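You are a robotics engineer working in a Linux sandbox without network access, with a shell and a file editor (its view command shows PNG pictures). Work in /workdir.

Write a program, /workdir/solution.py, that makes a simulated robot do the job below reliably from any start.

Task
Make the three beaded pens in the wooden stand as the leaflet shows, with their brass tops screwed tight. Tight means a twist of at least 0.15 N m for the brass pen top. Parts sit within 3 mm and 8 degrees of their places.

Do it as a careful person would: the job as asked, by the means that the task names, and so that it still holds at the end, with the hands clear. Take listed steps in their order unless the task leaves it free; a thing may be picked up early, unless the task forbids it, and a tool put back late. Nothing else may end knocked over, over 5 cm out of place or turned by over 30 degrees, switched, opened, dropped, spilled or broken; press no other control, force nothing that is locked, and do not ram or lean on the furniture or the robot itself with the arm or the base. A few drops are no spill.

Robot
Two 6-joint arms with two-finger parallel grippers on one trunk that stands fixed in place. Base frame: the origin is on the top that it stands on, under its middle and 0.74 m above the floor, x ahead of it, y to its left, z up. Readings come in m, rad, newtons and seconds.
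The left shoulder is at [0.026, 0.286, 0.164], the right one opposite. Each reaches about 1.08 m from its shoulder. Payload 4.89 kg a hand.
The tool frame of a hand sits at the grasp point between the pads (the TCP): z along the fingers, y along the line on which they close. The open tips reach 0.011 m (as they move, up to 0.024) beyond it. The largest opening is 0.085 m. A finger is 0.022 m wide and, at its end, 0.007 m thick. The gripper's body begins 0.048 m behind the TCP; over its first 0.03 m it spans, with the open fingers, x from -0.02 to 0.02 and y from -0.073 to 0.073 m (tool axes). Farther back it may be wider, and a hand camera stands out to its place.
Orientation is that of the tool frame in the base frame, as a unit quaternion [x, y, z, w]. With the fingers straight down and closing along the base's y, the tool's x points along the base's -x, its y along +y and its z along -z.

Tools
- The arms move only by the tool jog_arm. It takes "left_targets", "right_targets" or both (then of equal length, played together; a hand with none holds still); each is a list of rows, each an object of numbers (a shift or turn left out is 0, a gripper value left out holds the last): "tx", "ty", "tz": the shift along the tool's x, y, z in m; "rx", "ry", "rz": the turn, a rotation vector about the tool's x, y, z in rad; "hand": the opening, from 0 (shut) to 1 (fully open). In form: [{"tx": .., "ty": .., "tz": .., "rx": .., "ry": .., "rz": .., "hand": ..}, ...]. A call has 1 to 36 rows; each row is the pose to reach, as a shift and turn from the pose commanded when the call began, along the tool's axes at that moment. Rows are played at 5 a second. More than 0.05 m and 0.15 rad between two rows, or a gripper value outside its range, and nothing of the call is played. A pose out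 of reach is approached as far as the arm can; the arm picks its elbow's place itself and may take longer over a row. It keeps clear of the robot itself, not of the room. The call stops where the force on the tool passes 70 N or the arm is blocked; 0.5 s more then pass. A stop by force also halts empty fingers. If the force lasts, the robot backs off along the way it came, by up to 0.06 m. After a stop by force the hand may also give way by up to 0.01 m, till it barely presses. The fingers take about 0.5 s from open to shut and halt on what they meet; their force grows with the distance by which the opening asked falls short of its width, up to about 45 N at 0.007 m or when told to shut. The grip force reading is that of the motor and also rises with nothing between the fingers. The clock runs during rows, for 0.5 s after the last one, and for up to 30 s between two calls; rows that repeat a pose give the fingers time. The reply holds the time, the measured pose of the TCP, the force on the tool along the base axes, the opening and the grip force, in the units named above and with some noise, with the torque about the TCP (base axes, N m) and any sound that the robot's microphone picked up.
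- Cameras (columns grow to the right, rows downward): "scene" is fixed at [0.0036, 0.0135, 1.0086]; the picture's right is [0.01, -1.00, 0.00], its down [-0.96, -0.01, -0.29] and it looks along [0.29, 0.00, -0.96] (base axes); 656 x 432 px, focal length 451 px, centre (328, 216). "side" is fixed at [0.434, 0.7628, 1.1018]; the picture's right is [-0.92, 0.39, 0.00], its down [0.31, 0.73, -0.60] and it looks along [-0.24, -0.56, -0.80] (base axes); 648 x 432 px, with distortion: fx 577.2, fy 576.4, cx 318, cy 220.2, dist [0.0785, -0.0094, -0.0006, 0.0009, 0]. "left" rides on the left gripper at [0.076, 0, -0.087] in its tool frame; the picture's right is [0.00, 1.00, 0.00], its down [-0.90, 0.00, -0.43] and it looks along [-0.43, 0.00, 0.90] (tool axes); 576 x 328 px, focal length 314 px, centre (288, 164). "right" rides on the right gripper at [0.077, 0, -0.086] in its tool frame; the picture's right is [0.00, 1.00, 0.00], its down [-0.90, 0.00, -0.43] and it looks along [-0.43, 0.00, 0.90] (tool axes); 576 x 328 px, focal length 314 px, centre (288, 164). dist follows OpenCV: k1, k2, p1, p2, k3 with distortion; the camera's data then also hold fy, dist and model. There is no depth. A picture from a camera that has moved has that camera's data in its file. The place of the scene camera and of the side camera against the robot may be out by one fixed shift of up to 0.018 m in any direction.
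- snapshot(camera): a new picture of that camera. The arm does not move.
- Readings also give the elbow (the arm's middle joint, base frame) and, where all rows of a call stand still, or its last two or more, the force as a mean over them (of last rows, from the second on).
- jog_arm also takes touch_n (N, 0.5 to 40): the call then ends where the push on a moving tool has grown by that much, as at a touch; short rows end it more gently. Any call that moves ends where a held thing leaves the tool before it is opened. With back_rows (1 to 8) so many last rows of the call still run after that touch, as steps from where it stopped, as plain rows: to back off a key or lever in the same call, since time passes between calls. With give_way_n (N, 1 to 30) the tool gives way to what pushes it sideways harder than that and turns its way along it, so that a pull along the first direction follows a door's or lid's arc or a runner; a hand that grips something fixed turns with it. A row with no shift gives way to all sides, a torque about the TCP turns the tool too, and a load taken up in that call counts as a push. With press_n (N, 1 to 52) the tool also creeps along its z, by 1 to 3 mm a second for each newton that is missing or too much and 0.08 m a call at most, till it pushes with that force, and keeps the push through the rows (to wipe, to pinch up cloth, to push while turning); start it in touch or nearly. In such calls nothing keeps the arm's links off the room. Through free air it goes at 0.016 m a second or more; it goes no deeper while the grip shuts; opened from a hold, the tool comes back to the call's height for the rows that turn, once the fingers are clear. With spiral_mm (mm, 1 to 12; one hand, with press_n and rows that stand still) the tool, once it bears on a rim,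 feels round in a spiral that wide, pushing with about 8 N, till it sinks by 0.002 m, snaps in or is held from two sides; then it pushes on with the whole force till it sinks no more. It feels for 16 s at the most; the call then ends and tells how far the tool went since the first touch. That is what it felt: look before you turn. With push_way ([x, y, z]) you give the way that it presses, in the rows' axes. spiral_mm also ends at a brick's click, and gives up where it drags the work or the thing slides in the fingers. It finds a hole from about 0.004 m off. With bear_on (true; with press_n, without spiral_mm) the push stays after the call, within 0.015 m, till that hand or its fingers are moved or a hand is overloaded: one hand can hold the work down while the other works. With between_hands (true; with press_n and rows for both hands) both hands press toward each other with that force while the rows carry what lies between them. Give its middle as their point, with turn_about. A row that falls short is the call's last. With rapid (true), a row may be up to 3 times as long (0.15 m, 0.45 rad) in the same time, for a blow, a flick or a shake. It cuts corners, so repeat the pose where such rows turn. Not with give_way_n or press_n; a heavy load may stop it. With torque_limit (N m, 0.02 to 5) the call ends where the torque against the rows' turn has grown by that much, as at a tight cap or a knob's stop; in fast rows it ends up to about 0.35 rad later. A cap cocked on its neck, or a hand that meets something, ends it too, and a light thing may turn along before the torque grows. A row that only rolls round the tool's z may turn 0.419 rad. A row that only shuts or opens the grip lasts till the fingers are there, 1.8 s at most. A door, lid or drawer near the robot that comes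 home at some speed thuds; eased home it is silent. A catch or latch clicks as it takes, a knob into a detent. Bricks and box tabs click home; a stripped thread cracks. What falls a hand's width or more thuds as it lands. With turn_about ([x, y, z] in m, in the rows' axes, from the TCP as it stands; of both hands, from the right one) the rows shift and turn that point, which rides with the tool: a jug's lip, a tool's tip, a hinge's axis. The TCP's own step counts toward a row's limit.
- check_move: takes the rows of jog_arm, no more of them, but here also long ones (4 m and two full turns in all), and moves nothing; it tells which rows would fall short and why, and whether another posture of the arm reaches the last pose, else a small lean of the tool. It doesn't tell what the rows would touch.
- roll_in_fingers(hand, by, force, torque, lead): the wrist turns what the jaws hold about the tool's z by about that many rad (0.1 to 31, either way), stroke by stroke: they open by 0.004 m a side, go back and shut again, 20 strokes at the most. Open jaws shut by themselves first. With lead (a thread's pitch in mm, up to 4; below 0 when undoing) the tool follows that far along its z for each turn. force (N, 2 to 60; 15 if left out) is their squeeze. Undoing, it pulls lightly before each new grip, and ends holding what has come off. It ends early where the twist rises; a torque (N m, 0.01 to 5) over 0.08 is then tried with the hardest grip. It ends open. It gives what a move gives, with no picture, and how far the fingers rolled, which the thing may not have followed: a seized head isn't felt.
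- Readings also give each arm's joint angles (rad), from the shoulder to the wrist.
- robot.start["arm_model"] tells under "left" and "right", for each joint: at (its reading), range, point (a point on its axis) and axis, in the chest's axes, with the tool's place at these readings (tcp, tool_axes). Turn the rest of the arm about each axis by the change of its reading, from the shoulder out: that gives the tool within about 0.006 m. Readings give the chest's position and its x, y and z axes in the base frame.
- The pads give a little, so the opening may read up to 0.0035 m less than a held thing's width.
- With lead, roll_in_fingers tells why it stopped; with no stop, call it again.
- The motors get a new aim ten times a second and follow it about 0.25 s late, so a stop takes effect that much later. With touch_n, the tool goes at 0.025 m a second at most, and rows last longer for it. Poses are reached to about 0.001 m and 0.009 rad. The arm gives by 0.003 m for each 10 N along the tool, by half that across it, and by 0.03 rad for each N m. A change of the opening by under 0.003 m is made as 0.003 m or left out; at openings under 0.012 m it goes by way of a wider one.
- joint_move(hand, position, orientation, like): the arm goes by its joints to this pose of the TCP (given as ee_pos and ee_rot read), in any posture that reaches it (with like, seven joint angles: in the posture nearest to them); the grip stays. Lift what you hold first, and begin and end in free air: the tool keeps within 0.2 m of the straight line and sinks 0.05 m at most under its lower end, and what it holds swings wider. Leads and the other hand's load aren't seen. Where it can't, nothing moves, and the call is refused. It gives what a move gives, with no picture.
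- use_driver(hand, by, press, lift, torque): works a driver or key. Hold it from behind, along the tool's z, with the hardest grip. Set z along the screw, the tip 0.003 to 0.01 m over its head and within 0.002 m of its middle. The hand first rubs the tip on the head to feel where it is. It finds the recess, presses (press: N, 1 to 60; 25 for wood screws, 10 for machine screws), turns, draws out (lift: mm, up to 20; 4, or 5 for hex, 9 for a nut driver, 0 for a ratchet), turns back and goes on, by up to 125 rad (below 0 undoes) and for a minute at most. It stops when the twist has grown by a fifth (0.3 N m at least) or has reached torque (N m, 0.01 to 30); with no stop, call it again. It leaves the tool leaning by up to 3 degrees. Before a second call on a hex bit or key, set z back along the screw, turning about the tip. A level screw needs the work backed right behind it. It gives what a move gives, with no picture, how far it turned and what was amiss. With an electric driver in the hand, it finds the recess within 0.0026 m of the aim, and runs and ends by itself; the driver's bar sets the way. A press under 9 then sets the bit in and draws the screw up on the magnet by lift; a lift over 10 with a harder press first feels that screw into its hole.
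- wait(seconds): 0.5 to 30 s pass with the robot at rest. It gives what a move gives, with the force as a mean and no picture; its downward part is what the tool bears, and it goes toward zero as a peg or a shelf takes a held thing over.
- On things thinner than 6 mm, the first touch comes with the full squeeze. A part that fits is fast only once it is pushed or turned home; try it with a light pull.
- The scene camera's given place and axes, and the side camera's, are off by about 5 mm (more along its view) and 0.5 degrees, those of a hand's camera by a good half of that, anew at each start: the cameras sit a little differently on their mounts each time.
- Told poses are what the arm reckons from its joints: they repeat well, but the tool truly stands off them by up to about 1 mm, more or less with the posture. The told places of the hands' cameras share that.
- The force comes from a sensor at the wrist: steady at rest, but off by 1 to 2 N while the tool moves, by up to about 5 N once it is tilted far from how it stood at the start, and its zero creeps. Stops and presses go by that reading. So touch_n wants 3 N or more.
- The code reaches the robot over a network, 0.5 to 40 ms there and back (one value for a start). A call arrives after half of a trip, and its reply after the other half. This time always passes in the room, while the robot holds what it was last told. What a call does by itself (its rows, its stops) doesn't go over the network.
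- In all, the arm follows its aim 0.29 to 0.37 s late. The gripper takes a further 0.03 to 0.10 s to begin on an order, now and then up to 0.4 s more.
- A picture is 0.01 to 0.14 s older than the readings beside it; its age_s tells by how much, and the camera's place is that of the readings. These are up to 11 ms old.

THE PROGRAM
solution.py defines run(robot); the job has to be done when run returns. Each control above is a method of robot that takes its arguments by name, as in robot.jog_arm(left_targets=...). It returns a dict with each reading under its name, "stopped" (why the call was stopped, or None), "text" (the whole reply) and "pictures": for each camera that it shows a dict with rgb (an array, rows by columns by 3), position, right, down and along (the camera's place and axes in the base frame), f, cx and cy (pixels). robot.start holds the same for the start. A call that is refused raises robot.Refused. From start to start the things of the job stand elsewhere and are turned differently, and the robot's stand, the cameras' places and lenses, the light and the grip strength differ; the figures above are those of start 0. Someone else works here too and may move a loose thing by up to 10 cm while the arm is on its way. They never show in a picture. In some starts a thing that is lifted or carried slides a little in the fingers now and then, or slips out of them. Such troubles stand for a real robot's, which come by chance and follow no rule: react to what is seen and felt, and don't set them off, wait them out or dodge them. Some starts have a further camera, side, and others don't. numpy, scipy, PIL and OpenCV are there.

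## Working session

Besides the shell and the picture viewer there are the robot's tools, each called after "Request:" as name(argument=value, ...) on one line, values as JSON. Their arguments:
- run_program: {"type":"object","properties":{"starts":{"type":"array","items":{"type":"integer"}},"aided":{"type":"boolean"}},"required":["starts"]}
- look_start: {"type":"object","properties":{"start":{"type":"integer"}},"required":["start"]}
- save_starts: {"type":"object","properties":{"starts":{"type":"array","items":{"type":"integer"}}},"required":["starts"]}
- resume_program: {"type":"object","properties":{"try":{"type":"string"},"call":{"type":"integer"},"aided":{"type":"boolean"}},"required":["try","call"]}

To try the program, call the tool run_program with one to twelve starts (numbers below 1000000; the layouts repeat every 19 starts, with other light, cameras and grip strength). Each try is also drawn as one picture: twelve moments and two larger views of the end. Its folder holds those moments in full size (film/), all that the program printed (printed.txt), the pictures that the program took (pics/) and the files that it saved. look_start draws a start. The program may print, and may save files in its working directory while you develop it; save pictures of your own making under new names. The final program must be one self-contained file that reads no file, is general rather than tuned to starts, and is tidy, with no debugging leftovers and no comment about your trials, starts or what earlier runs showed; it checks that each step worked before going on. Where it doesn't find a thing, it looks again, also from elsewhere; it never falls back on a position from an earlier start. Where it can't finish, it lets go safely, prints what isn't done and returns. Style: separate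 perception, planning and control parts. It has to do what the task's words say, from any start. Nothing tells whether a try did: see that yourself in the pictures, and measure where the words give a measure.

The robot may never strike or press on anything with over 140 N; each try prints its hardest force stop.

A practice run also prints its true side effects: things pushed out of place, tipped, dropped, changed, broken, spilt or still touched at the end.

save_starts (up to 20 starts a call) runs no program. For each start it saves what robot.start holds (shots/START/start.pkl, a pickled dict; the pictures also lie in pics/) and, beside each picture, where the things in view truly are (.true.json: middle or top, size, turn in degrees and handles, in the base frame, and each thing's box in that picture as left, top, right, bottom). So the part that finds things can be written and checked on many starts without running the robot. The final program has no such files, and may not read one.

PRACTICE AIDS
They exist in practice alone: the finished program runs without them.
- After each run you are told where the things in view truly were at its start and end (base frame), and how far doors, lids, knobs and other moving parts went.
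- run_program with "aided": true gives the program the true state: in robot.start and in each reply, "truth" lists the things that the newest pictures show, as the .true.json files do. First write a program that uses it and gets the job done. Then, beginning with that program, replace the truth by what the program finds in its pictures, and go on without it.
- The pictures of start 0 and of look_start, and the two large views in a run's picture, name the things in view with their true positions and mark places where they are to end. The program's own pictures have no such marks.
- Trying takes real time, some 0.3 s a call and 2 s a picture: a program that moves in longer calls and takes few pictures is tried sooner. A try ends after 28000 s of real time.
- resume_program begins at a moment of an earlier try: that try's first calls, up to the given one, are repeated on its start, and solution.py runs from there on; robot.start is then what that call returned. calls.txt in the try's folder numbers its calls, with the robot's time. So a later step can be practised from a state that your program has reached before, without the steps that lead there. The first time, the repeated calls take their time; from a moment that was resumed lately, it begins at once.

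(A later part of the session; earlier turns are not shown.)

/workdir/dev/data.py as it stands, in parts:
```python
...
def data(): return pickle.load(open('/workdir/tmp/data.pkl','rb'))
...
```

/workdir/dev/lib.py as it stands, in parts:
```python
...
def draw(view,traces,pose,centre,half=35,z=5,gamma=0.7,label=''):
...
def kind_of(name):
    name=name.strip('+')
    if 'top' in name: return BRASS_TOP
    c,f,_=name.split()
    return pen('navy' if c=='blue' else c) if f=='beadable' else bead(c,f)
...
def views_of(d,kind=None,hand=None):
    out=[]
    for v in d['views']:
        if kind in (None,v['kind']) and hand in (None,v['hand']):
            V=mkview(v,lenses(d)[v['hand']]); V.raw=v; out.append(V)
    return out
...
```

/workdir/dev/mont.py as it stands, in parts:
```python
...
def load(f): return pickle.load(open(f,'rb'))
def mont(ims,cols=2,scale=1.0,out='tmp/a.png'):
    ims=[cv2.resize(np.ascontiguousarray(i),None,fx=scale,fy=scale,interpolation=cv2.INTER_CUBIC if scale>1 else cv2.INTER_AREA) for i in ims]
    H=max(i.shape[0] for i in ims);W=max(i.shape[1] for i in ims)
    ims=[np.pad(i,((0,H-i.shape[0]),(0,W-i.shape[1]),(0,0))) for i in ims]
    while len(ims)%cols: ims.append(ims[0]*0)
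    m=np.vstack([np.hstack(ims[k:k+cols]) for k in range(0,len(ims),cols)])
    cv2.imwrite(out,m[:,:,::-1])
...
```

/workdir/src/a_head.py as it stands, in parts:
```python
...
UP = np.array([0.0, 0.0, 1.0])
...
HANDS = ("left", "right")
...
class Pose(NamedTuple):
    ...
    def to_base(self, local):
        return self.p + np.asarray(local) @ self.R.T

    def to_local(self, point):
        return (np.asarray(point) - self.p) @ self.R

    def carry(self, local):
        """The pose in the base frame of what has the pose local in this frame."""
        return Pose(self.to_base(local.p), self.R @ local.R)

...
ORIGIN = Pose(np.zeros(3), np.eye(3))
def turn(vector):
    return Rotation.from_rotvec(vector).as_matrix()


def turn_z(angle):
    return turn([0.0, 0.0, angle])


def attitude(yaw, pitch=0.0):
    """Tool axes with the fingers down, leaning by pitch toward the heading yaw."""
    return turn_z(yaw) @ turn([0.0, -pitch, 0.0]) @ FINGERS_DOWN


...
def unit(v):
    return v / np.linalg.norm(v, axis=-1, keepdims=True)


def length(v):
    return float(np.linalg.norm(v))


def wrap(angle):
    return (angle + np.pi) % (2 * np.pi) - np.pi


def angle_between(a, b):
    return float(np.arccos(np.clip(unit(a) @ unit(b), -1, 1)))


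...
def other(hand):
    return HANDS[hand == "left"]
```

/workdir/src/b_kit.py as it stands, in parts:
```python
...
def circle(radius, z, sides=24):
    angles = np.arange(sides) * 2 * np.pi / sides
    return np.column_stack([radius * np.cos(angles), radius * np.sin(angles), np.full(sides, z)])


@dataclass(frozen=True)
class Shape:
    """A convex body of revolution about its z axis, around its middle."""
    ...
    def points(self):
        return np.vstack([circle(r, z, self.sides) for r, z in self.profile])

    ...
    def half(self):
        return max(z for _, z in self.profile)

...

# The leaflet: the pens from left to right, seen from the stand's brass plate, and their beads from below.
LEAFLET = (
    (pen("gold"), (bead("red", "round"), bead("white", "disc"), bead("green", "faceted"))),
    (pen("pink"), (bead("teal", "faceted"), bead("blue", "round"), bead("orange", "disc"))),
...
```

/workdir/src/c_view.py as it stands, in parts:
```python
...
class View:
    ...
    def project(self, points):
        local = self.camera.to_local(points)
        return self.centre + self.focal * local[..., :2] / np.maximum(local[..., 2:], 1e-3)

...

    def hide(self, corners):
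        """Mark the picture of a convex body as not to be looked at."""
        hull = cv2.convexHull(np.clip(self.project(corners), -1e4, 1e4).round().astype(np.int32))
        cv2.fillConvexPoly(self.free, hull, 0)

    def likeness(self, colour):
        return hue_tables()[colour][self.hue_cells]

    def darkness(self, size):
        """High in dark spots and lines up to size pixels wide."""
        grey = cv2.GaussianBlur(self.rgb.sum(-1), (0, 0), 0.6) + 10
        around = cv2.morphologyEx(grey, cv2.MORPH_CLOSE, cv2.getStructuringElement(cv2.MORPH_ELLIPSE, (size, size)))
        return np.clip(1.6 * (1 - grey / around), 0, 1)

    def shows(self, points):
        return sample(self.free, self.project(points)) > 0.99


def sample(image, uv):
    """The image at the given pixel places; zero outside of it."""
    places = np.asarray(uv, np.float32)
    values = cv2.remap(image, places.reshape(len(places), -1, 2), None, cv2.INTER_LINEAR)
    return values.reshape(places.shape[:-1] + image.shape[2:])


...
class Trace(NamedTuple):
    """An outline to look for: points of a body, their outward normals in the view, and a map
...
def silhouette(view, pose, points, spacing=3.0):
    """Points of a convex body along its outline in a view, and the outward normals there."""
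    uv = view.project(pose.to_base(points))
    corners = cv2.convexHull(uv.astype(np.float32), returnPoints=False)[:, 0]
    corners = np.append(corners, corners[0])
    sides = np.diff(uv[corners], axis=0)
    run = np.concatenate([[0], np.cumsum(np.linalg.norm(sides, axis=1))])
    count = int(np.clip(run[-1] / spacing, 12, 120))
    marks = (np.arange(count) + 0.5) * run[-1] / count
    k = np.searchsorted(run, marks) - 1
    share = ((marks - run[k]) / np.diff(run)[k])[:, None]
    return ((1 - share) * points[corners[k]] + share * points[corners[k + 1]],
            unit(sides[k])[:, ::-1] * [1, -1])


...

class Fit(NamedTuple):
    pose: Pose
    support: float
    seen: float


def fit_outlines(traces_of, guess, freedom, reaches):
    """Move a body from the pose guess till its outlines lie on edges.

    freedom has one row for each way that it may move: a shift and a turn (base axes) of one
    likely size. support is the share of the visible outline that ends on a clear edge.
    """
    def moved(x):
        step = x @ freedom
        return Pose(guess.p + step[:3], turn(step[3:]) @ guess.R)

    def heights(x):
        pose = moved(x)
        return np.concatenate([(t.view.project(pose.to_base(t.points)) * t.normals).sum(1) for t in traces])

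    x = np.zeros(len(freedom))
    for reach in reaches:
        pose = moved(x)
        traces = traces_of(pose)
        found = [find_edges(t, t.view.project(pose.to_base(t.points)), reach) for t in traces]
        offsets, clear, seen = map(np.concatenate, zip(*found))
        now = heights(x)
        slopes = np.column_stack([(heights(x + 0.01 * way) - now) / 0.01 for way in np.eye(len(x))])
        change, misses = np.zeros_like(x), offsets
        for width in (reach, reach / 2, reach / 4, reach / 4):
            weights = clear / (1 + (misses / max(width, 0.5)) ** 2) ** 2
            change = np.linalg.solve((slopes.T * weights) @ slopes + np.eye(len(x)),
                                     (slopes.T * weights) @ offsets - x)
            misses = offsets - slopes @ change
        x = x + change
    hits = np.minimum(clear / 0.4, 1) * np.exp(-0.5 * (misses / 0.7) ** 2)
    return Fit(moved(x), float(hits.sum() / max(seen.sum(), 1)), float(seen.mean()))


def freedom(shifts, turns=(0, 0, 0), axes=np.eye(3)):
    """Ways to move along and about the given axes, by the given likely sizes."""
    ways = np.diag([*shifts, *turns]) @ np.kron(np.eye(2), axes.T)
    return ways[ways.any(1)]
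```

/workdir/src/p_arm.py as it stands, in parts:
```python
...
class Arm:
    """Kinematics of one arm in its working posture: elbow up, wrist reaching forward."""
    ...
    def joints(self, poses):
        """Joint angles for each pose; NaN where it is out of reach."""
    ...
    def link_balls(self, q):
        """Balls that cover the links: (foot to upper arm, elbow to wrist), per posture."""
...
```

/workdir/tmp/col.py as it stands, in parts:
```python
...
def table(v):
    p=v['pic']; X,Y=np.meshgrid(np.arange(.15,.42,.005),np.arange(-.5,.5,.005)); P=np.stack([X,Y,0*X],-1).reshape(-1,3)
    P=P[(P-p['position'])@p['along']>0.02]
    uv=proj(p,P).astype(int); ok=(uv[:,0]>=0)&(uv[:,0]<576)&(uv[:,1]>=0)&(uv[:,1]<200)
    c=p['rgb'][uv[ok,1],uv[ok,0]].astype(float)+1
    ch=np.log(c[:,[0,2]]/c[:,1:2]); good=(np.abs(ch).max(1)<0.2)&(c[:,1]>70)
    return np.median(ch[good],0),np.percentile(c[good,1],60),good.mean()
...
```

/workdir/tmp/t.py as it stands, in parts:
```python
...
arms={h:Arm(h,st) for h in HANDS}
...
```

View /workdir/tmp/a.png

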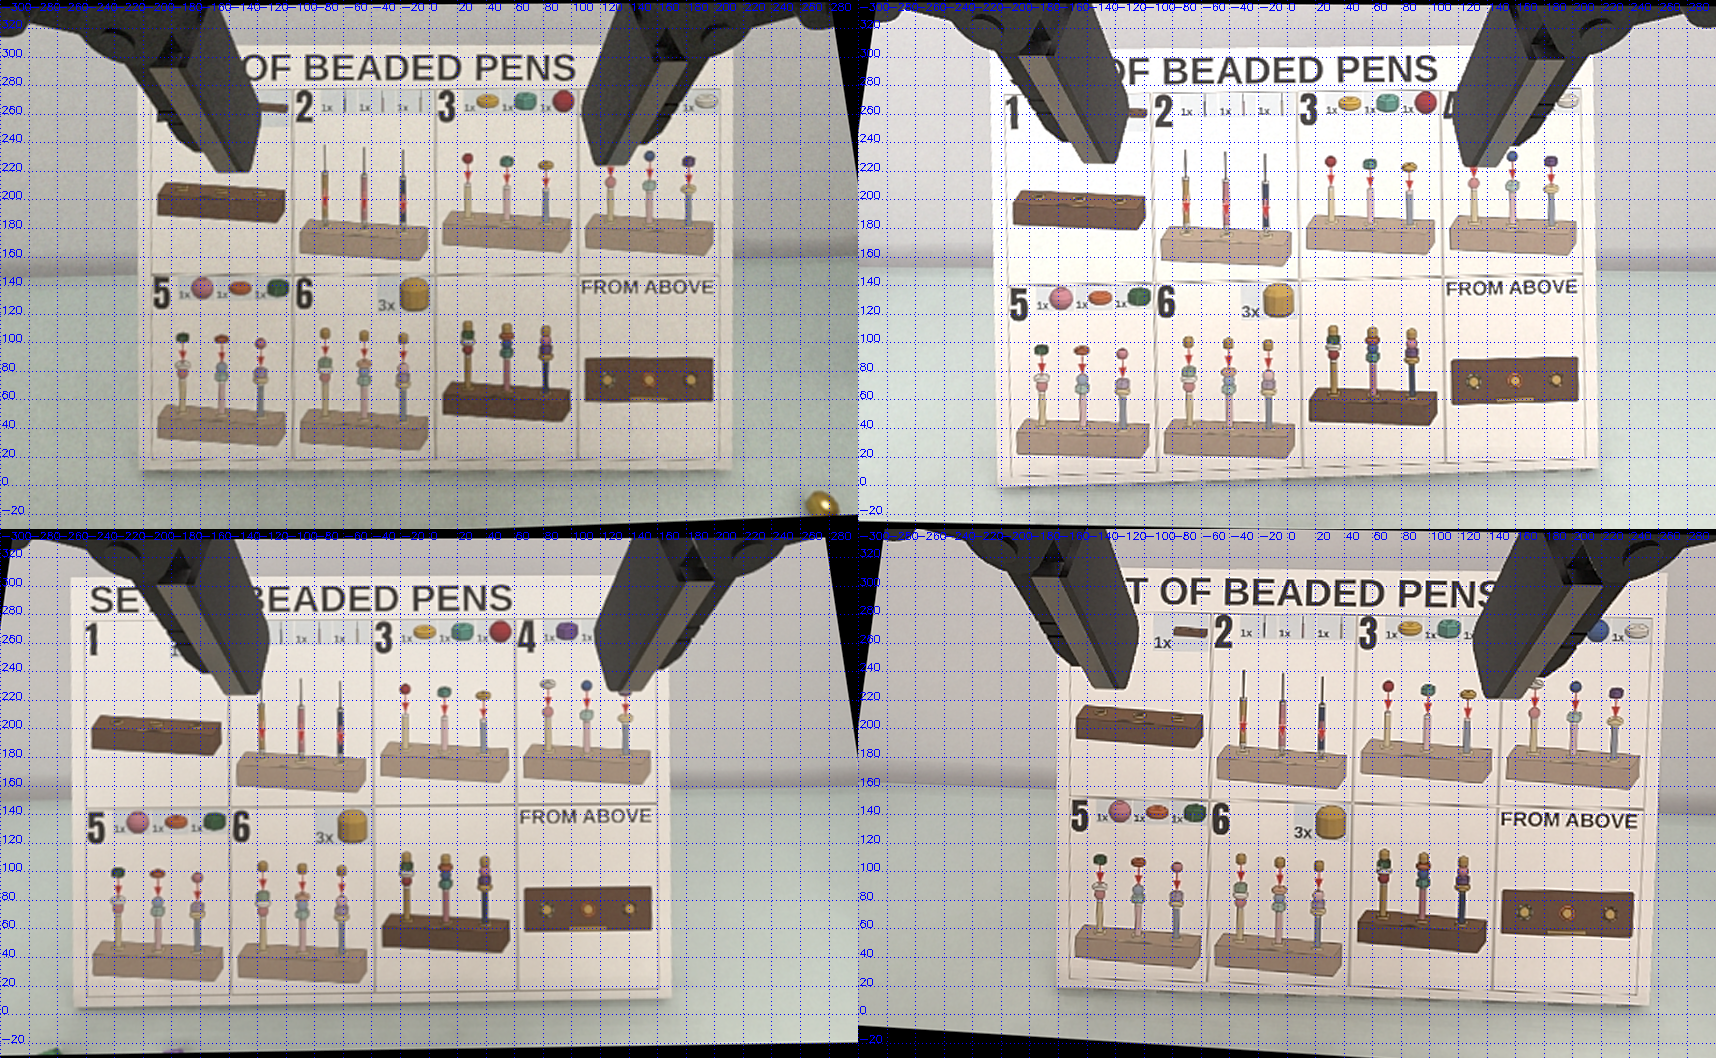

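```bash
cd /workdir
python3 - <<'E'
s=open('src/b_kit.py').read()
s=s.replace('''# The leaflet: the pens''','''# The stand, the boards that the kit comes on and the leaflet; their origins lie on the table.
STAND_HALF = np.array([0.100, 0.035, 0.020])
SOCKETS = np.array([[-0.065, 0, 0.041], [0, 0, 0.041], [0.065, 0, 0.041]])
RING_RADIUS = 0.011
PLATE = np.array([0, -0.0295, 0.041])
BOARD_HALF = np.array([0.080, 0.090, 0.004])
BEAD_PEGS = np.array(list(itertools.product((-0.055, 0, 0.055), (-0.06, 0, 0.06), [0])))
TOP_PEGS = np.array(list(itertools.product([-0.045], (-0.06, 0, 0.06), [0])))
PEN_HOLDERS = np.array(list(itertools.product([0.040], (-0.06, 0, 0.06), [0])))
COLLAR_HEIGHT, PIN_HEIGHT, HOLDER_HEIGHT = 0.013, 0.021, 0.033
LEAFLET_SHEET = Pose(np.array([0.0743, 0.0, 0.1356]), turn([0.0, np.pi / 6, 0.0]))
LEAFLET_HALF = np.array([0.001, 0.210, 0.1485])
WALL_BEHIND_LEAFLET = 0.20

# A pen from the middle of its barrel: its point, the shoulder that the beads rest on, the end of its rod.
PEN_POINT, PEN_SHOULDER, PEN_END = -0.044, 0.044, 0.091
ROD_RADIUS = 0.0015
SEATED_PEN_HEIGHT = 0.052

# The leaflet: the pens''')
s=s.replace('''@dataclass(frozen=True)
class Shape''','''def corners(half):
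    return np.array(list(itertools.product((-1, 1), repeat=3))) * half


@dataclass(frozen=True)
class Shape''')
s=s.replace("LEAFLET = (\n","RECIPE = (\n")
open('src/b_kit.py','w').write(s)
s=open('src/c_view.py').read()
s=s.replace('''    def likeness(self''','''    def hide_balls(self, balls):
        for ball in balls:
            if self.camera.to_local(ball[:3])[2] > ball[3]:
                rim = circle(ball[3], 0, 12)
                self.hide(ball[:3] + np.vstack([rim, rim[:, [2, 0, 1]], rim[:, [0, 2, 1]]]))

    def likeness(self''')
s=s.replace("def hide(self, corners):","def hide(self, body):").replace("self.project(corners), -1e4","self.project(body), -1e4")
s=s.replace('''    corners = cv2.convexHull(uv.astype(np.float32), returnPoints=False)[:, 0]
    corners = np.append(corners, corners[0])
    sides = np.diff(uv[corners], axis=0)''','''    hull = cv2.convexHull(uv.astype(np.float32), returnPoints=False)[:, 0]
    hull = np.append(hull, hull[0])
    sides = np.diff(uv[hull], axis=0)''').replace("points[corners[k]] + share * points[corners[k + 1]]","points[hull[k]] + share * points[hull[k + 1]]")
open('src/c_view.py','w').write(s)
E
cat > src/e_survey.py <<'E'
# =============================================================================
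# Perception: finding things on the table
# =============================================================================

CELL = 0.002
GRID = np.stack(np.meshgrid(np.arange(-0.04, 0.70, CELL), np.arange(-0.66, 0.68, CELL), [0.0],
                            indexing="ij"), -1)[:, :, 0]


def from_above(view, image, height):
    """The image laid on the table's grid at a height, and where the view sees that grid."""
    uv = view.project(GRID + np.multiply.outer(height, UP))
    return sample(image, uv), sample(view.free, uv) > 0.99


def merged(views, image_of, height):
    """The mean over the views of an image laid on the grid, and where any of them sees it."""
    total = weight = 0
    for view in views:
        values, seen = from_above(view, image_of(view), height)
        seen &= from_above(view, view.rgb.min(-1), height)[0] < 250
        total, weight = total + values * seen, weight + seen
    return (total / np.maximum(weight, 1)).astype(np.float32), (weight > 0).astype(np.float32)


def mean_under(kernel, values, seen):
    """The mean of what is seen under a kernel, and the share of the kernel that is seen."""
    kernel = (kernel / kernel.sum()).astype(np.float32)
    total, share = (cv2.filter2D(np.float32(a), -1, kernel, borderType=cv2.BORDER_CONSTANT)
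                    for a in (values * seen, seen))
    return total / np.maximum(share, 0.01), share


def best_placing(values, seen, zones, yaws):
    """The pose on the table at which the map is highest in the first of two zones and lowest in the other.

    zones(x, y) marks the two in the thing's own axes. Returns the pose and the contrast.
    """
    values, seen = values[::2, ::2], seen[::2, ::2]
    spots = np.stack(np.meshgrid(*[np.arange(-64, 65) * 2 * CELL] * 2, [0.0], indexing="ij"), -1)[:, :, 0]
    best = (ORIGIN, -np.inf)
    for yaw in yaws:
        local = spots @ turn_z(yaw)
        (inner, a), (outer, b) = (mean_under(zone, values, seen) for zone in zones(local[..., 0], local[..., 1]))
        contrast = (inner - outer) * np.sqrt(np.clip(2 * np.minimum(a, b), 0, 1))
        if contrast.max() > best[1]:
            best = (Pose(GRID[::2, ::2].reshape(-1, 3)[contrast.argmax()], turn_z(yaw)), contrast.max())
    return best


def rectangle_zones(half):
    def zones(x, y):
        beyond = np.maximum(np.abs(x) - half[0], np.abs(y) - half[1])
        return (beyond < 0) & (beyond > -0.04), (beyond > 0) & (beyond < 0.016)
    return zones


def slab_traces(views, half, colour):
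    """What to look for of a box of one colour that lies on the table."""
    insides = [view.likeness(colour) for view in views]
    body = corners(half) + half[2] * UP
    return lambda pose: [Trace(view, *silhouette(view, pose, body, 6.0), inside)
                         for view, inside in zip(views, insides)]


def leaflet_body(pose):
    return pose.carry(LEAFLET_SHEET).to_base(corners(LEAFLET_HALF))


def find_leaflet(views):
    """The pose of the middle of the leaflet's lower edge, with x pointing behind it; or None."""
    def zones(x, y):
        sheet = (x > 0) & (x < 0.024) & (np.abs(y) < LEAFLET_HALF[1])
        return sheet, (x > -0.016) & (x < 0.024) & (np.abs(y) < LEAFLET_HALF[1] + 0.04) & ~sheet

    def not_table(view):
        return 1 - view.likeness("table")

    pose, contrast = best_placing(*merged(views, not_table, 0.007), zones, np.radians(np.arange(-30, 31, 2)))
    if contrast < 0.25:
        return None
    body, insides = leaflet_body(ORIGIN), [not_table(view) for view in views]

    def traces(pose):
        return [Trace(view, *silhouette(view, pose, body, 6.0), inside) for view, inside in zip(views, insides)]

    return fit_outlines(traces, pose, freedom([0.01, 0.02, 0], [0, 0, 0.03]), (16, 8, 4, 3)).pose


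def fit_board(views, guess):
    return fit_outlines(slab_traces(views, BOARD_HALF, "board"), guess,
                        freedom([0.004, 0.004, 0], [0, 0, 0.03]), (8, 4, 2))


def find_boards(views):
    values, seen = merged(views, lambda view: view.likeness("board"), 2 * BOARD_HALF[2])
    boards = []
    for _ in range(2):
        pose, contrast = best_placing(values, seen, rectangle_zones(BOARD_HALF), np.radians(np.arange(-90, 90, 5)))
        if contrast > 0.4:
            boards.append(fit_board(views, pose).pose)
            values[(np.abs(pose.to_local(GRID)) < BOARD_HALF + 0.004).all(-1)] = 0
    return boards


def fit_stand(views, guess):
    """The stand's pose from its rings and its outline."""
    box = slab_traces(views, STAND_HALF - [0.0005, 0.0005, 0], "walnut")
    not_wood = [1 - view.likeness("walnut") for view in views]

    def traces(pose):
        return box(pose) + [Trace(view, *silhouette(view, pose, circle(RING_RADIUS, 0) + socket, 2.0), inside)
                            for view, inside in zip(views, not_wood) for socket in SOCKETS]

    return fit_outlines(traces, guess, freedom([0.005, 0.005, 0], [0, 0, 0.04]), (10, 5, 3, 2))


def find_stand(views):
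    """The stand's pose, with its brass plate toward -y; or None."""
    values, seen = merged(views, lambda view: view.likeness("walnut"), 2 * STAND_HALF[2])
    pose, contrast = best_placing(values, seen, rectangle_zones(STAND_HALF), np.radians(np.arange(0, 180, 4)))
    fit = fit_stand(views, pose)
    strip = PLATE + np.outer(np.linspace(-0.026, 0.026, 14), [1, 0, 0])

    def plate_seen(pose):
        spots = pose.to_base(strip)
        wood = np.concatenate([sample(view.likeness("walnut"), view.project(spots))[view.shows(spots)]
                               for view in views])
        return 1 - wood.mean() if len(wood) else 0.5

    ways = sorted((fit.pose, Pose(fit.pose.p, fit.pose.R @ turn_z(np.pi))), key=plate_seen)
    sure = contrast > 0.3 and fit.support > 0.35 and plate_seen(ways[1]) - plate_seen(ways[0]) > 0.25
    return ways[1] if sure else None


def disc_kernel(inner, outer):
    steps = np.arange(-int(outer / CELL), int(outer / CELL) + 1) * CELL
    radius = np.hypot(*np.meshgrid(steps, steps))
    return (radius >= inner) & (radius <= outer)


def peaks(score, least, count=6):
    """The highest tops of a map over the grid, as (score, place)."""
    cells = np.argwhere((score == ndimage.maximum_filter(score, 11)) & (score > least))
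    found = sorted(((float(score[tuple(cell)]), GRID[tuple(cell)]) for cell in cells), key=lambda top: -top[0])
    return found[:count]


def agreed(scores, seen):
    """The views' mean score, with the worst of three or more left out, since a thing may hide the place."""
    scores, seen = np.array(scores), np.array(seen)
    count = seen.sum(0)
    worst = np.where(count > 2, np.where(seen, scores, 1).min(0), 0)
    return ((scores * seen).sum(0) - worst) / (count - (count > 2) + 0.25)


def spot_parts(views, kind, floor):
    """Likely places of the middle of a loose bead or top, as (score, place); floor is a height map."""
    radius, height = kind.shape.radius, floor * 1.3 + kind.shape.half
    scores, seen = [], []
    for view in views:
        values, visible = from_above(view, view.likeness(kind.colour), height)
        inner, share = mean_under(disc_kernel(0.4 * radius, 0.95 * radius), values, visible)
        outer, _ = mean_under(disc_kernel(1.25 * radius, 1.25 * radius + 0.005), values, visible)
        scores.append(inner - 1.3 * outer)
        seen.append(share > 0.7)
    return [(score, place + UP * height[tuple(np.round((place - GRID[0, 0])[:2] / CELL).astype(int))])
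            for score, place in peaks(agreed(scores, seen), 0.12)]


def spot_pens(views, kind):
    """Likely places of the middle of an upright pen's barrel, as (score, place)."""
    scores, seen = [], []
    for view in views:
        likeness = view.likeness(kind.colour)
        levels, visible = zip(*(from_above(view, likeness, z) for z in np.linspace(0.045, 0.085, 5)))
        along = np.float32(np.sort(levels, 0)[:3].mean(0))
        scores.append(cv2.blur(along, (3, 3)) - mean_under(disc_kernel(0.009, 0.012), along, np.ones_like(along))[0])
        seen.append(np.all(visible, 0))
    return [(score, place + SEATED_PEN_HEIGHT * UP) for score, place in peaks(agreed(scores, seen), 0.12)]


E
cat >> dev/lib.py <<'E'
def survey_views(d):
    vs=views_of(d,'survey'); arms={h:Arm(h,d['start']) for h in HANDS}
    for V in vs:
        r=V.raw['reading']
        for h in HANDS:
            P=Pose(np.array(r[h+'_ee_pos']),Rotation.from_quat(r[h+'_ee_rot']).as_matrix())
            V.hide_balls(arms[h].link_balls(arms[h].joints([P]))[0][0])
    return vs
E
cat > tmp/sv.py <<'E'
import sys,time; sys.path.insert(0,'dev')
from lib import *
np.set_printoptions(suppress=True,precision=1,linewidth=170)
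D=data(); LP=pickle.load(open('tmp/LP.pkl','rb'))
yaw=lambda P:np.degrees(np.arctan2(P.R[1,0],P.R[0,0]))
for k in sorted(D):
    d=D[k]; T=d['T']; vs=survey_views(d); t0=time.time()
    lf=find_leaflet(vs); s='%d '%k
    if lf is None: print(k,'no leaflet'); continue
    o,R=LP[k]; s+='leaf dx %.0f dyaw %.1f y %.0f'%((lf.p-o)@np.cross(R[:,0],UP)*-1000,yaw(lf)-np.degrees(np.arctan2(-R[1,2],-R[0,2])),(lf.p[1]-o[1])*1000)
    for v in vs: v.hide(leaflet_body(lf))
    B=find_boards(vs); tb=[(np.array(T['orange disc bead']['centre'])+T['yellow disc bead']['centre'])/2,np.array(T['blue beadable pen']['centre'])-[.04,0,0]]
    for b in B: s+=' | b %s %.1f'%(min(((b.p-c)[:2]*1000 for c in tb),key=length),yaw(b))
    st=find_stand(vs); t=T['wooden pen stand']
    s+=' | st '+('None' if st is None else '%s %.1f'%((st.p-t['centre'])[:2]*1000,np.degrees(wrap(np.radians(yaw(st)-t['yaw'])))))
    print(s,'t %.1f'%(time.time()-t0))
E
python3 tmp/sv.py
```

```text
0 leaf dx 7 dyaw -0.0 y -4 | b [-0.6  1.6] 0.1 | b [-0.1 -0.6] -0.1 | st [ 0.4 -0.2] 0.2 t 4.0
1 leaf dx 2 dyaw 1.6 y -10 | b [-0.2  0.2] 0.1 | b [-0.5  0.7] 0.1 | st [0.5 0.4] -0.3 t 3.0
2 leaf dx 4 dyaw -0.5 y -42 | b [-0.6 -0.9] 1.4 | b [ 0.  -0.7] -0.2 | st [0.6 0. ] 0.3 t 3.3
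3 leaf dx 3 dyaw 0.6 y -11 | b [ 0.1 -0.6] -0.0 | b [-0.4  0.3] 0.0 | st [-0.4 -0.2] 0.4 t 3.2
4 leaf dx 5 dyaw 0.9 y 38 | b [ 0.3 -0.3] 0.0 | b [-0.5  0.2] 0.0 | st [ 1.2 -0.3] -0.2 t 3.2
5 leaf dx 6 dyaw 0.0 y 36 | b [-0.6 -0.6] -0.0 | b [ 0.2 -0.5] -0.1 | st [ 0.1 -0.6] -0.3 t 3.0
6 leaf dx -2 dyaw -0.0 y 3 | b [0.3 0.5] 1.0 | b [-0.5  0.4] -0.0 | st [-0.9  0.8] -0.5 t 3.1
7 leaf dx 1 dyaw -1.4 y -35 | b [-1.1 -1.3] -0.1 | b [-1.  -0.1] -0.0 | st [-1.  -0.6] -0.5 t 3.0
8 leaf dx 10 dyaw -1.7 y -44 | b [-0.5  0.2] -0.1 | b [-0.  -0.8] -0.1 | st [0.1 0.1] 0.5 t 2.9
9 leaf dx 0 dyaw 0.5 y -7 | b [-0.7 -0.1] 0.1 | b [ 0.5 -0.1] 0.1 | st [-0.1  0.2] -0.2 t 2.9
10 leaf dx 6 dyaw -1.6 y 9 | b [0.1 0.5] 1.3 | b [-0.9  1.2] -0.0 | st [0.2 0.4] -0.2 t 3.1
11 leaf dx 1 dyaw -1.4 y -39 | b [0.1 0.2] 0.0 | b [ 1.2 -0.4] -0.0 | st [0.2 0.1] -0.3 t 2.9
12 leaf dx 6 dyaw 0.3 y -42 | b [-0.2 -0.3] 0.1 | b [-0.4 -0.7] 0.0 | st [-0.4 -0.5] 0.3 t 3.0
13 leaf dx 5 dyaw 1.1 y 7 | b [-0.3 -0.7] -0.2 | b [-0.4 -0.8] 0.0 | st [-0.6 -0.2] 0.4 t 3.1
14 leaf dx 1 dyaw -2.1 y -7 | b [-0.6 -0.7] 0.0 | b [-0.7 -0.9] -0.0 | st [-0.5 -0.9] -0.0 t 2.9
15 leaf dx 7 dyaw -0.2 y -19 | b [ 0.4 -0. ] -0.1 | b [-0.3 -0.5] -0.1 | st [-0.1  0.3] -0.6 t 2.9
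16 leaf dx 4 dyaw -0.3 y 13 | b [-0.7  0.2] 0.1 | b [-0.7 -0.9] -0.2 | st [-0.1 -0.2] 0.2 t 3.0
17 leaf dx -3 dyaw 1.3 y -58 | b [ 0.2 -0.6] -0.1 | b [-0.1 -1.1] -4.1 | st [-0.9  0.1] -0.4 t 3.0
18 leaf dx 7 dyaw -0.1 y -22 | b [-0.1 -0.8] 0.1 | b [-0.9 -1.6] -0.2 | st [-0.1 -0.9] 0.1 t 2.9
```

```bash
cd /workdir && sed -i 's/freedom(\[0.004, 0.004, 0\], \[0, 0, 0.03\]), (8, 4, 2))/freedom([0.005, 0.005, 0], [0, 0, 0.08]), (12, 8, 4, 3, 2))/' src/e_survey.py && cat > tmp/sv2.py <<'E'
import sys,time; sys.path.insert(0,'dev')
from lib import *
np.set_printoptions(suppress=True,precision=1,linewidth=170)
D=data()
yaw=lambda P:np.degrees(np.arctan2(P.R[1,0],P.R[0,0]))
kinds=[b for p,bs in RECIPE for b in bs]+[BRASS_TOP]+[p for p,bs in RECIPE]
print(' '*14+' '.join('%-8s'%K.colour for K in kinds))
for k in sorted(D):
    d=D[k]; T=d['T']; vs=survey_views(d); t0=time.time()
    lf=find_leaflet(vs)
    for v in vs: v.hide(leaflet_body(lf))
    B=find_boards(vs); st=find_stand(vs)
    for v in vs: v.hide(st.to_base(corners(STAND_HALF)+[0,0,.021]))
    floor=np.zeros(GRID.shape[:2])
    for b in B: floor[(np.abs(b.to_local(GRID))<BOARD_HALF+.001).all(-1)]=.008
    s='%2d %4.1f %4.1f  '%(k,*map(yaw,B)); worst=0
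    for K in kinds:
        c=spot_pens(vs,K) if K.shape is BARREL else spot_parts(vs,K,floor)
        tr=[np.array(t['centre']) for n,t in T.items() if 'stand' not in n and kind_of(n)==K]
        good=[max([sc for sc,p in c if length((p-t)[:2])<.009],default=0) for t in tr]
        worst=max(worst,*[min([length((p-t)[:2]) for sc,p in c if length((p-t)[:2])<.009],default=0) for t in tr])
        bad=max([sc for sc,p in c if min(length((p-t)[:2]) for t in tr)>=.009],default=0)
        s+='%2d/%2d%s   '%(min(good)*100,bad*100,'!' if bad>=min(good) else ' ')
    print(s,'%.1f'%(worst*1000),'t %.1f'%(time.time()-t0))
E
python3 tmp/sv2.py
```

```text
              red      white    green    teal     blue     orange   yellow   purple   pink     brass    gold     pink     navy    
 0  0.1 -0.1  63/ 0    72/26    75/ 0    82/ 0    82/20    74/ 0    81/48    73/ 0    72/25    64/31    54/34    67/39    64/36     4.0 t 8.1
 1  0.1  0.1  70/ 0    69/37    83/ 0    78/ 0    82/13    75/ 0    83/43    80/ 0    74/17    70/33    74/31    41/35    40/32     4.5 t 7.8
 2  1.4 -0.2  61/ 0    60/21    79/ 0    73/ 0    85/16    71/ 0    80/44    78/ 0    76/23    64/32    49/30    63/40    56/42     4.0 t 7.2
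 3 -0.0  0.0  64/ 0    70/22    79/ 0    82/ 0    76/17    73/ 0    81/44    79/ 0    76/23    67/34    72/34    43/40    55/33     4.5 t 7.9
 4  0.1  0.0  69/ 0    68/26    82/ 0    81/ 0    84/15    74/ 0    81/46    79/ 0    77/23    70/33    61/32    43/36    47/34     4.5 t 7.4
 5 -0.0 -0.1  66/ 0    44/22    81/ 0    81/ 0    84/17    71/ 0    77/44    82/ 0    71/22    64/31    65/28    39/20    52/33     4.0 t 7.2
 6  1.0 -0.0  64/ 0    73/19    75/ 0    80/ 0    82/15    74/13    81/41    77/ 0    72/28    65/35    74/30    65/38    59/33     6.3 t 7.6
 7 -0.0 -0.0  62/ 0    44/16    75/ 0    80/ 0    82/16    70/ 0    80/47    76/ 0    73/21    72/30    74/35    60/38    64/33     2.8 t 7.7
 8 -0.1 -0.1  70/ 0    68/23    82/ 0    80/ 0    86/19    76/ 0    83/46    84/ 0    79/28    65/31    62/36    68/22    66/37     2.8 t 7.3
 9  0.1  0.2  73/ 0    72/20    76/ 0    75/ 0    85/16    74/ 0    80/43    81/ 0    74/21    70/32    72/35    56/25    48/37     4.0 t 9.9
10  1.3 -0.0  70/ 0    72/16    78/ 0    78/ 0    75/ 0    74/ 0    81/34    79/ 0    73/21    41/30    65/29    60/33    46/34     6.3 t 9.6
11  0.0 -0.0  63/ 0    74/37    77/ 0    74/ 0    78/20    77/ 0    83/43    72/ 0    73/29    63/32    72/31    66/42    63/30     2.2 t 9.0
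12  0.1  0.0  65/ 0    45/26    80/ 0    75/ 0    84/15    72/ 0    83/49    82/ 0    72/34    67/30    71/31    70/30    51/40     4.0 t 7.4
13 -0.1  0.0  69/ 0    70/17    75/ 0    75/ 0    86/15    73/ 0    80/41    81/ 0    73/22    69/32    72/42    60/42    56/37     4.5 t 8.0
14  0.0 -0.1  65/ 0    74/26    82/ 0    76/ 0    85/13    74/ 0    82/39    82/ 0    76/39    60/29    71/40    64/40    33/35!    4.5 t 8.1
15 -0.1 -0.1  75/ 0    68/38    81/ 0    80/ 0    85/20    75/ 0    84/46    81/ 0    77/35    72/30    70/34    67/39    55/32     4.5 t 10.5
16  0.1 -0.2  69/ 0    72/25    73/ 0    74/ 0    85/12    73/ 0    77/37    80/ 0    75/17    25/33!   70/19    42/29    35/32     4.0 t 8.9
17 -0.1 -4.0  68/ 0    73/20    73/ 0    80/ 0    83/16    72/ 0    84/50    73/ 0    72/21    67/33    74/39    58/30    54/38     4.5 t 8.1
18  0.1 -0.2  66/ 0    73/22    84/ 0    75/ 0    86/18    75/ 0    82/46    81/ 0    75/26    63/31    62/33    69/41    61/32     4.5 t 8.6
```

```bash
cd /workdir && python3 - <<'E'
s=open('src/c_view.py').read()
s=s.replace('''class Fit(NamedTuple):
    pose: Pose
    support: float
    seen: float
''','''class Fit(NamedTuple):
    """A pose, with the numbers of outline points that lie on a clear edge and that are in sight."""
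    pose: Pose
    hits: float
    seen: int

    @property
    def support(self):
        return self.hits / max(self.seen, 8)

    @property
    def merit(self):
        return 2 * self.hits - self.seen
''').replace('''    freedom has one row for each way that it may move: a shift and a turn (base axes) of one
    likely size. support is the share of the visible outline that ends on a clear edge.
''','''    ways has one row for each way that it may move: a shift and a turn (base axes) of one
    likely size. reaches tells how many pixels to search in each round.
''').replace("def fit_outlines(traces_of, guess, freedom, reaches)","def fit_outlines(traces_of, guess, ways, reaches)").replace("step = x @ freedom","step = x @ ways").replace("np.zeros(len(freedom))","np.zeros(len(ways))")
s=s.replace("return Fit(moved(x), float(hits.sum() / max(seen.sum(), 1)), float(seen.mean()))","return Fit(moved(x), float(hits.sum()), int(seen.sum()))")
s=s.replace('''    def darkness(self, size):
        """High in dark spots and lines up to size pixels wide."""
        grey = cv2.GaussianBlur(self.rgb.sum(-1), (0, 0), 0.6) + 10
        around = cv2.morphologyEx(grey, cv2.MORPH_CLOSE, cv2.getStructuringElement(cv2.MORPH_ELLIPSE, (size, size)))
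        return np.clip(1.6 * (1 - grey / around), 0, 1)
''','''    @functools.cached_property
    def holes(self):
        """High in small dark spots."""
        grey = cv2.GaussianBlur(self.rgb.sum(-1), (0, 0), 0.6) + 10
        around = cv2.morphologyEx(grey, cv2.MORPH_CLOSE, cv2.getStructuringElement(cv2.MORPH_ELLIPSE, (17, 17)))
        return np.clip(2 * (1 - grey / around), 0, 1)

    @functools.cached_property
    def streaks(self):
        """High in thin upright lines of any colour."""
        smooth = cv2.GaussianBlur(self.rgb, (0, 0), 0.7)
        around = ndimage.median_filter(smooth, (1, 19, 1))
        return np.clip(4 * np.linalg.norm(smooth - around, axis=-1) / (np.linalg.norm(around, axis=-1) + 40), 0, 1)
''')
open('src/c_view.py','w').write(s)
E
cat > src/f_close.py <<'E'
# =============================================================================
# Perception: close looks
# =============================================================================

def facing_ends(view, shape, pose):
    """The open ends of a part that a view looks into."""
    return [end for end in shape.open_ends if end * pose.R[:, 2] @ unit(view.camera.p - pose.p) > 0.25]


def part_traces(views, kind, mouths=True):
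    """What to look for of a bead or top: its outline and the mouths of its hole."""
    shape, insides = kind.shape, [view.likeness(kind.colour) for view in views]

    def traces(pose):
        found = [Trace(view, *silhouette(view, pose, shape.points), inside) for view, inside in zip(views, insides)]
        for view in views if mouths else ():
            for end in facing_ends(view, shape, pose):
                rim = circle(MOUTH_RADIUS, end * shape.half, shape.sides)
                found.append(Trace(view, *silhouette(view, pose, rim, 1.5), view.holes))
        return found

    return traces


def mouth_seen(views, shape, pose):
    """Whether a view shows a dark hole where a mouth of the part should be."""
    return any(sample(view.holes, view.project(pose.to_base(circle(0.0015, end * shape.half)))).mean() > 0.3
               for view in views for end in facing_ends(view, shape, pose))


def resting_attitudes(shape):
    """The ways in which a part may rest, to start a fit from."""
    ways = [turn_z(spin) for spin in ((0, 0.35, 0.7) if shape.sides == 6 else (0,))]
    if len(shape.open_ends) == 1:
        ways.append(turn([np.pi, 0, 0]))
    for tilt in (0.55, 1.15, np.pi / 2) if shape is ROUND else (np.pi / 2,):
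        ways += [turn_z(yaw) @ turn([tilt, 0, 0]) for yaw in np.arange(12) * np.pi / 6]
    return ways


def study_part(views, kind, place):
    """The best fit of a bead or top that lies near a place, in whatever attitude."""
    loose = freedom([0.005, 0.005, 0.003 if len(views) > 1 else 0.001])
    middle = fit_outlines(part_traces(views, kind, mouths=False), Pose(place, np.eye(3)), loose, (14, 8, 4)).pose.p
    traces = part_traces(views, kind)
    ways = freedom([0.002, 0.002, 0.002 if len(views) > 1 else 0.001], [0.15, 0.15, 0.2])
    fits = [fit_outlines(traces, Pose(middle, R), ways, (5, 3, 2)) for R in resting_attitudes(kind.shape)]
    best = fit_outlines(traces, max(fits, key=lambda fit: fit.merit).pose, ways, (3, 2, 2))
    if best.pose.R[2, 2] < 0 and len(kind.shape.open_ends) == 2:
        return best._replace(pose=Pose(best.pose.p, best.pose.R @ turn([np.pi, 0, 0])))
    return best


def side_trace(view, pose, radius, low, high, inside):
    """The two long edges of a cylinder on the axis of pose, between two heights on that axis."""
    across = unit(np.cross(UP, pose.to_local(view.camera.p)))
    ends = view.project(pose.to_base([low * UP, high * UP, low * UP + radius * across]))
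    normal = unit(ends[1] - ends[0])[::-1] * [1, -1]
    normal *= np.sign(normal @ (ends[2] - ends[0]))
    axis = np.outer(np.linspace(low, high, int(np.clip(length(ends[1] - ends[0]) / 2.5, 4, 24))), UP)
    return Trace(view, np.vstack([axis + radius * across, axis - radius * across]),
                 np.repeat([normal, -normal], len(axis), 0), inside)


def pen_traces(views, kind, barrel=None, rod=None):
    """What to look for of a pen: the given stretches of its barrel and of its rod."""
    insides = [view.likeness(kind.colour) for view in views]

    def traces(pose):
        return ([side_trace(v, pose, BARREL.radius, *barrel, inside) for v, inside in zip(views, insides) if barrel]
                + [side_trace(v, pose, ROD_RADIUS, *rod, v.streaks) for v in views if rod])

    return traces


def study_pen(views, kind, place):
    """The best fit of a bare pen that stands near a place."""
    barrel = (-0.008, PEN_SHOULDER - 0.007)
    rough = fit_outlines(pen_traces(views, kind, barrel), Pose(place, np.eye(3)),
                         freedom([0.006, 0.006, 0], [0.02, 0.02, 0]), (14, 8, 4, 2))
    return fit_outlines(pen_traces(views, kind, barrel, (PEN_SHOULDER + 0.008, PEN_END - 0.002)), rough.pose,
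                        freedom([0.001, 0.001, 0], [0.02, 0.02, 0]), (4, 2, 2))


E
cat > tmp/st.py <<'E'
import sys,time; sys.path.insert(0,'dev')
from lib import *
np.set_printoptions(suppress=True,precision=1,linewidth=170)
D=data(); rng=np.random.default_rng(1); E=[]; ims=[]; t0=time.time()
for k in sorted(D):
    d=D[k]; vs=views_of(d,'close')
    for a,b in zip(vs[::2],vs[1::2]):
        n=a.raw['name']; t=d['T'][n]; K=kind_of(n); c=np.array(t['centre'])
        f=study_part([a,b],K,c+rng.uniform(-1,1,3)*[.004,.004,.003])
        tilt=np.degrees(angle_between(f.pose.R[:,2],UP)); tt=t['tilt'] if K is BRASS_TOP else min(t['tilt'],180-t['tilt'])
        dy=np.degrees(wrap(6*(np.arctan2(f.pose.R[1,0],f.pose.R[0,0])-np.radians(t['yaw']+90)))/6)*(K.shape.sides==6)
        E.append([*(f.pose.p-c)*1000,tilt-tt,dy,f.support])
        if tt or abs(tilt-tt)>5 or f.support<.7 or length(f.pose.p-c)>.0013:
            print(k,n,tt,np.array(E[-1][:5]),round(f.support,2),mouth_seen([a,b],K.shape,f.pose))
            for V in (a,b): ims.append(draw(V,part_traces([V],K)(f.pose),f.pose,f.pose.p,half=30,z=3,label='%d %d/%d %.2f'%(k,tilt,tt,f.support)))
E=np.array(E); print(len(E),E.mean(0).round(2).tolist(),E.std(0).round(2).tolist(),time.time()-t0)
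mont(ims,10)
E
python3 tmp/st.py
```

```text
3 brass pen top 87 [ 0.2  0.2 -0.5  0.8 -0. ] 0.74 True
5 pink round bead 66 [ 0.1 -0.1  0.1  0.1 -0. ] 0.69 True
6 red round bead 5 [ 0.1  0.5 -0.   0.8 -0. ] 0.93 True
9 red round bead 66 [ 0.3  0.5  0.4 -2.2  0. ] 0.86 True
11 blue round bead 5 [-0.2  0.1  0.  -0.  -0. ] 0.83 True
13 white disc bead 0 [-0.  -0.8  1.3  0.6 -0. ] 0.79 True
13 brass pen top++ 180 [-0.5 -0.1  0.2 -1.1 -0. ] 0.93 True
17 brass pen top 14 [ 0.6 -0.2  1.  -1.5 -0. ] 0.92 False
18 brass pen top++ 13 [-0.1 -0.3  0.6 -2.1  0. ] 0.85 False
63 [0.02, 0.05, 0.46, 0.81, -0.05, 0.86] [0.27, 0.3, 0.41, 0.91, 0.63, 0.06] 8.657527685165405
```

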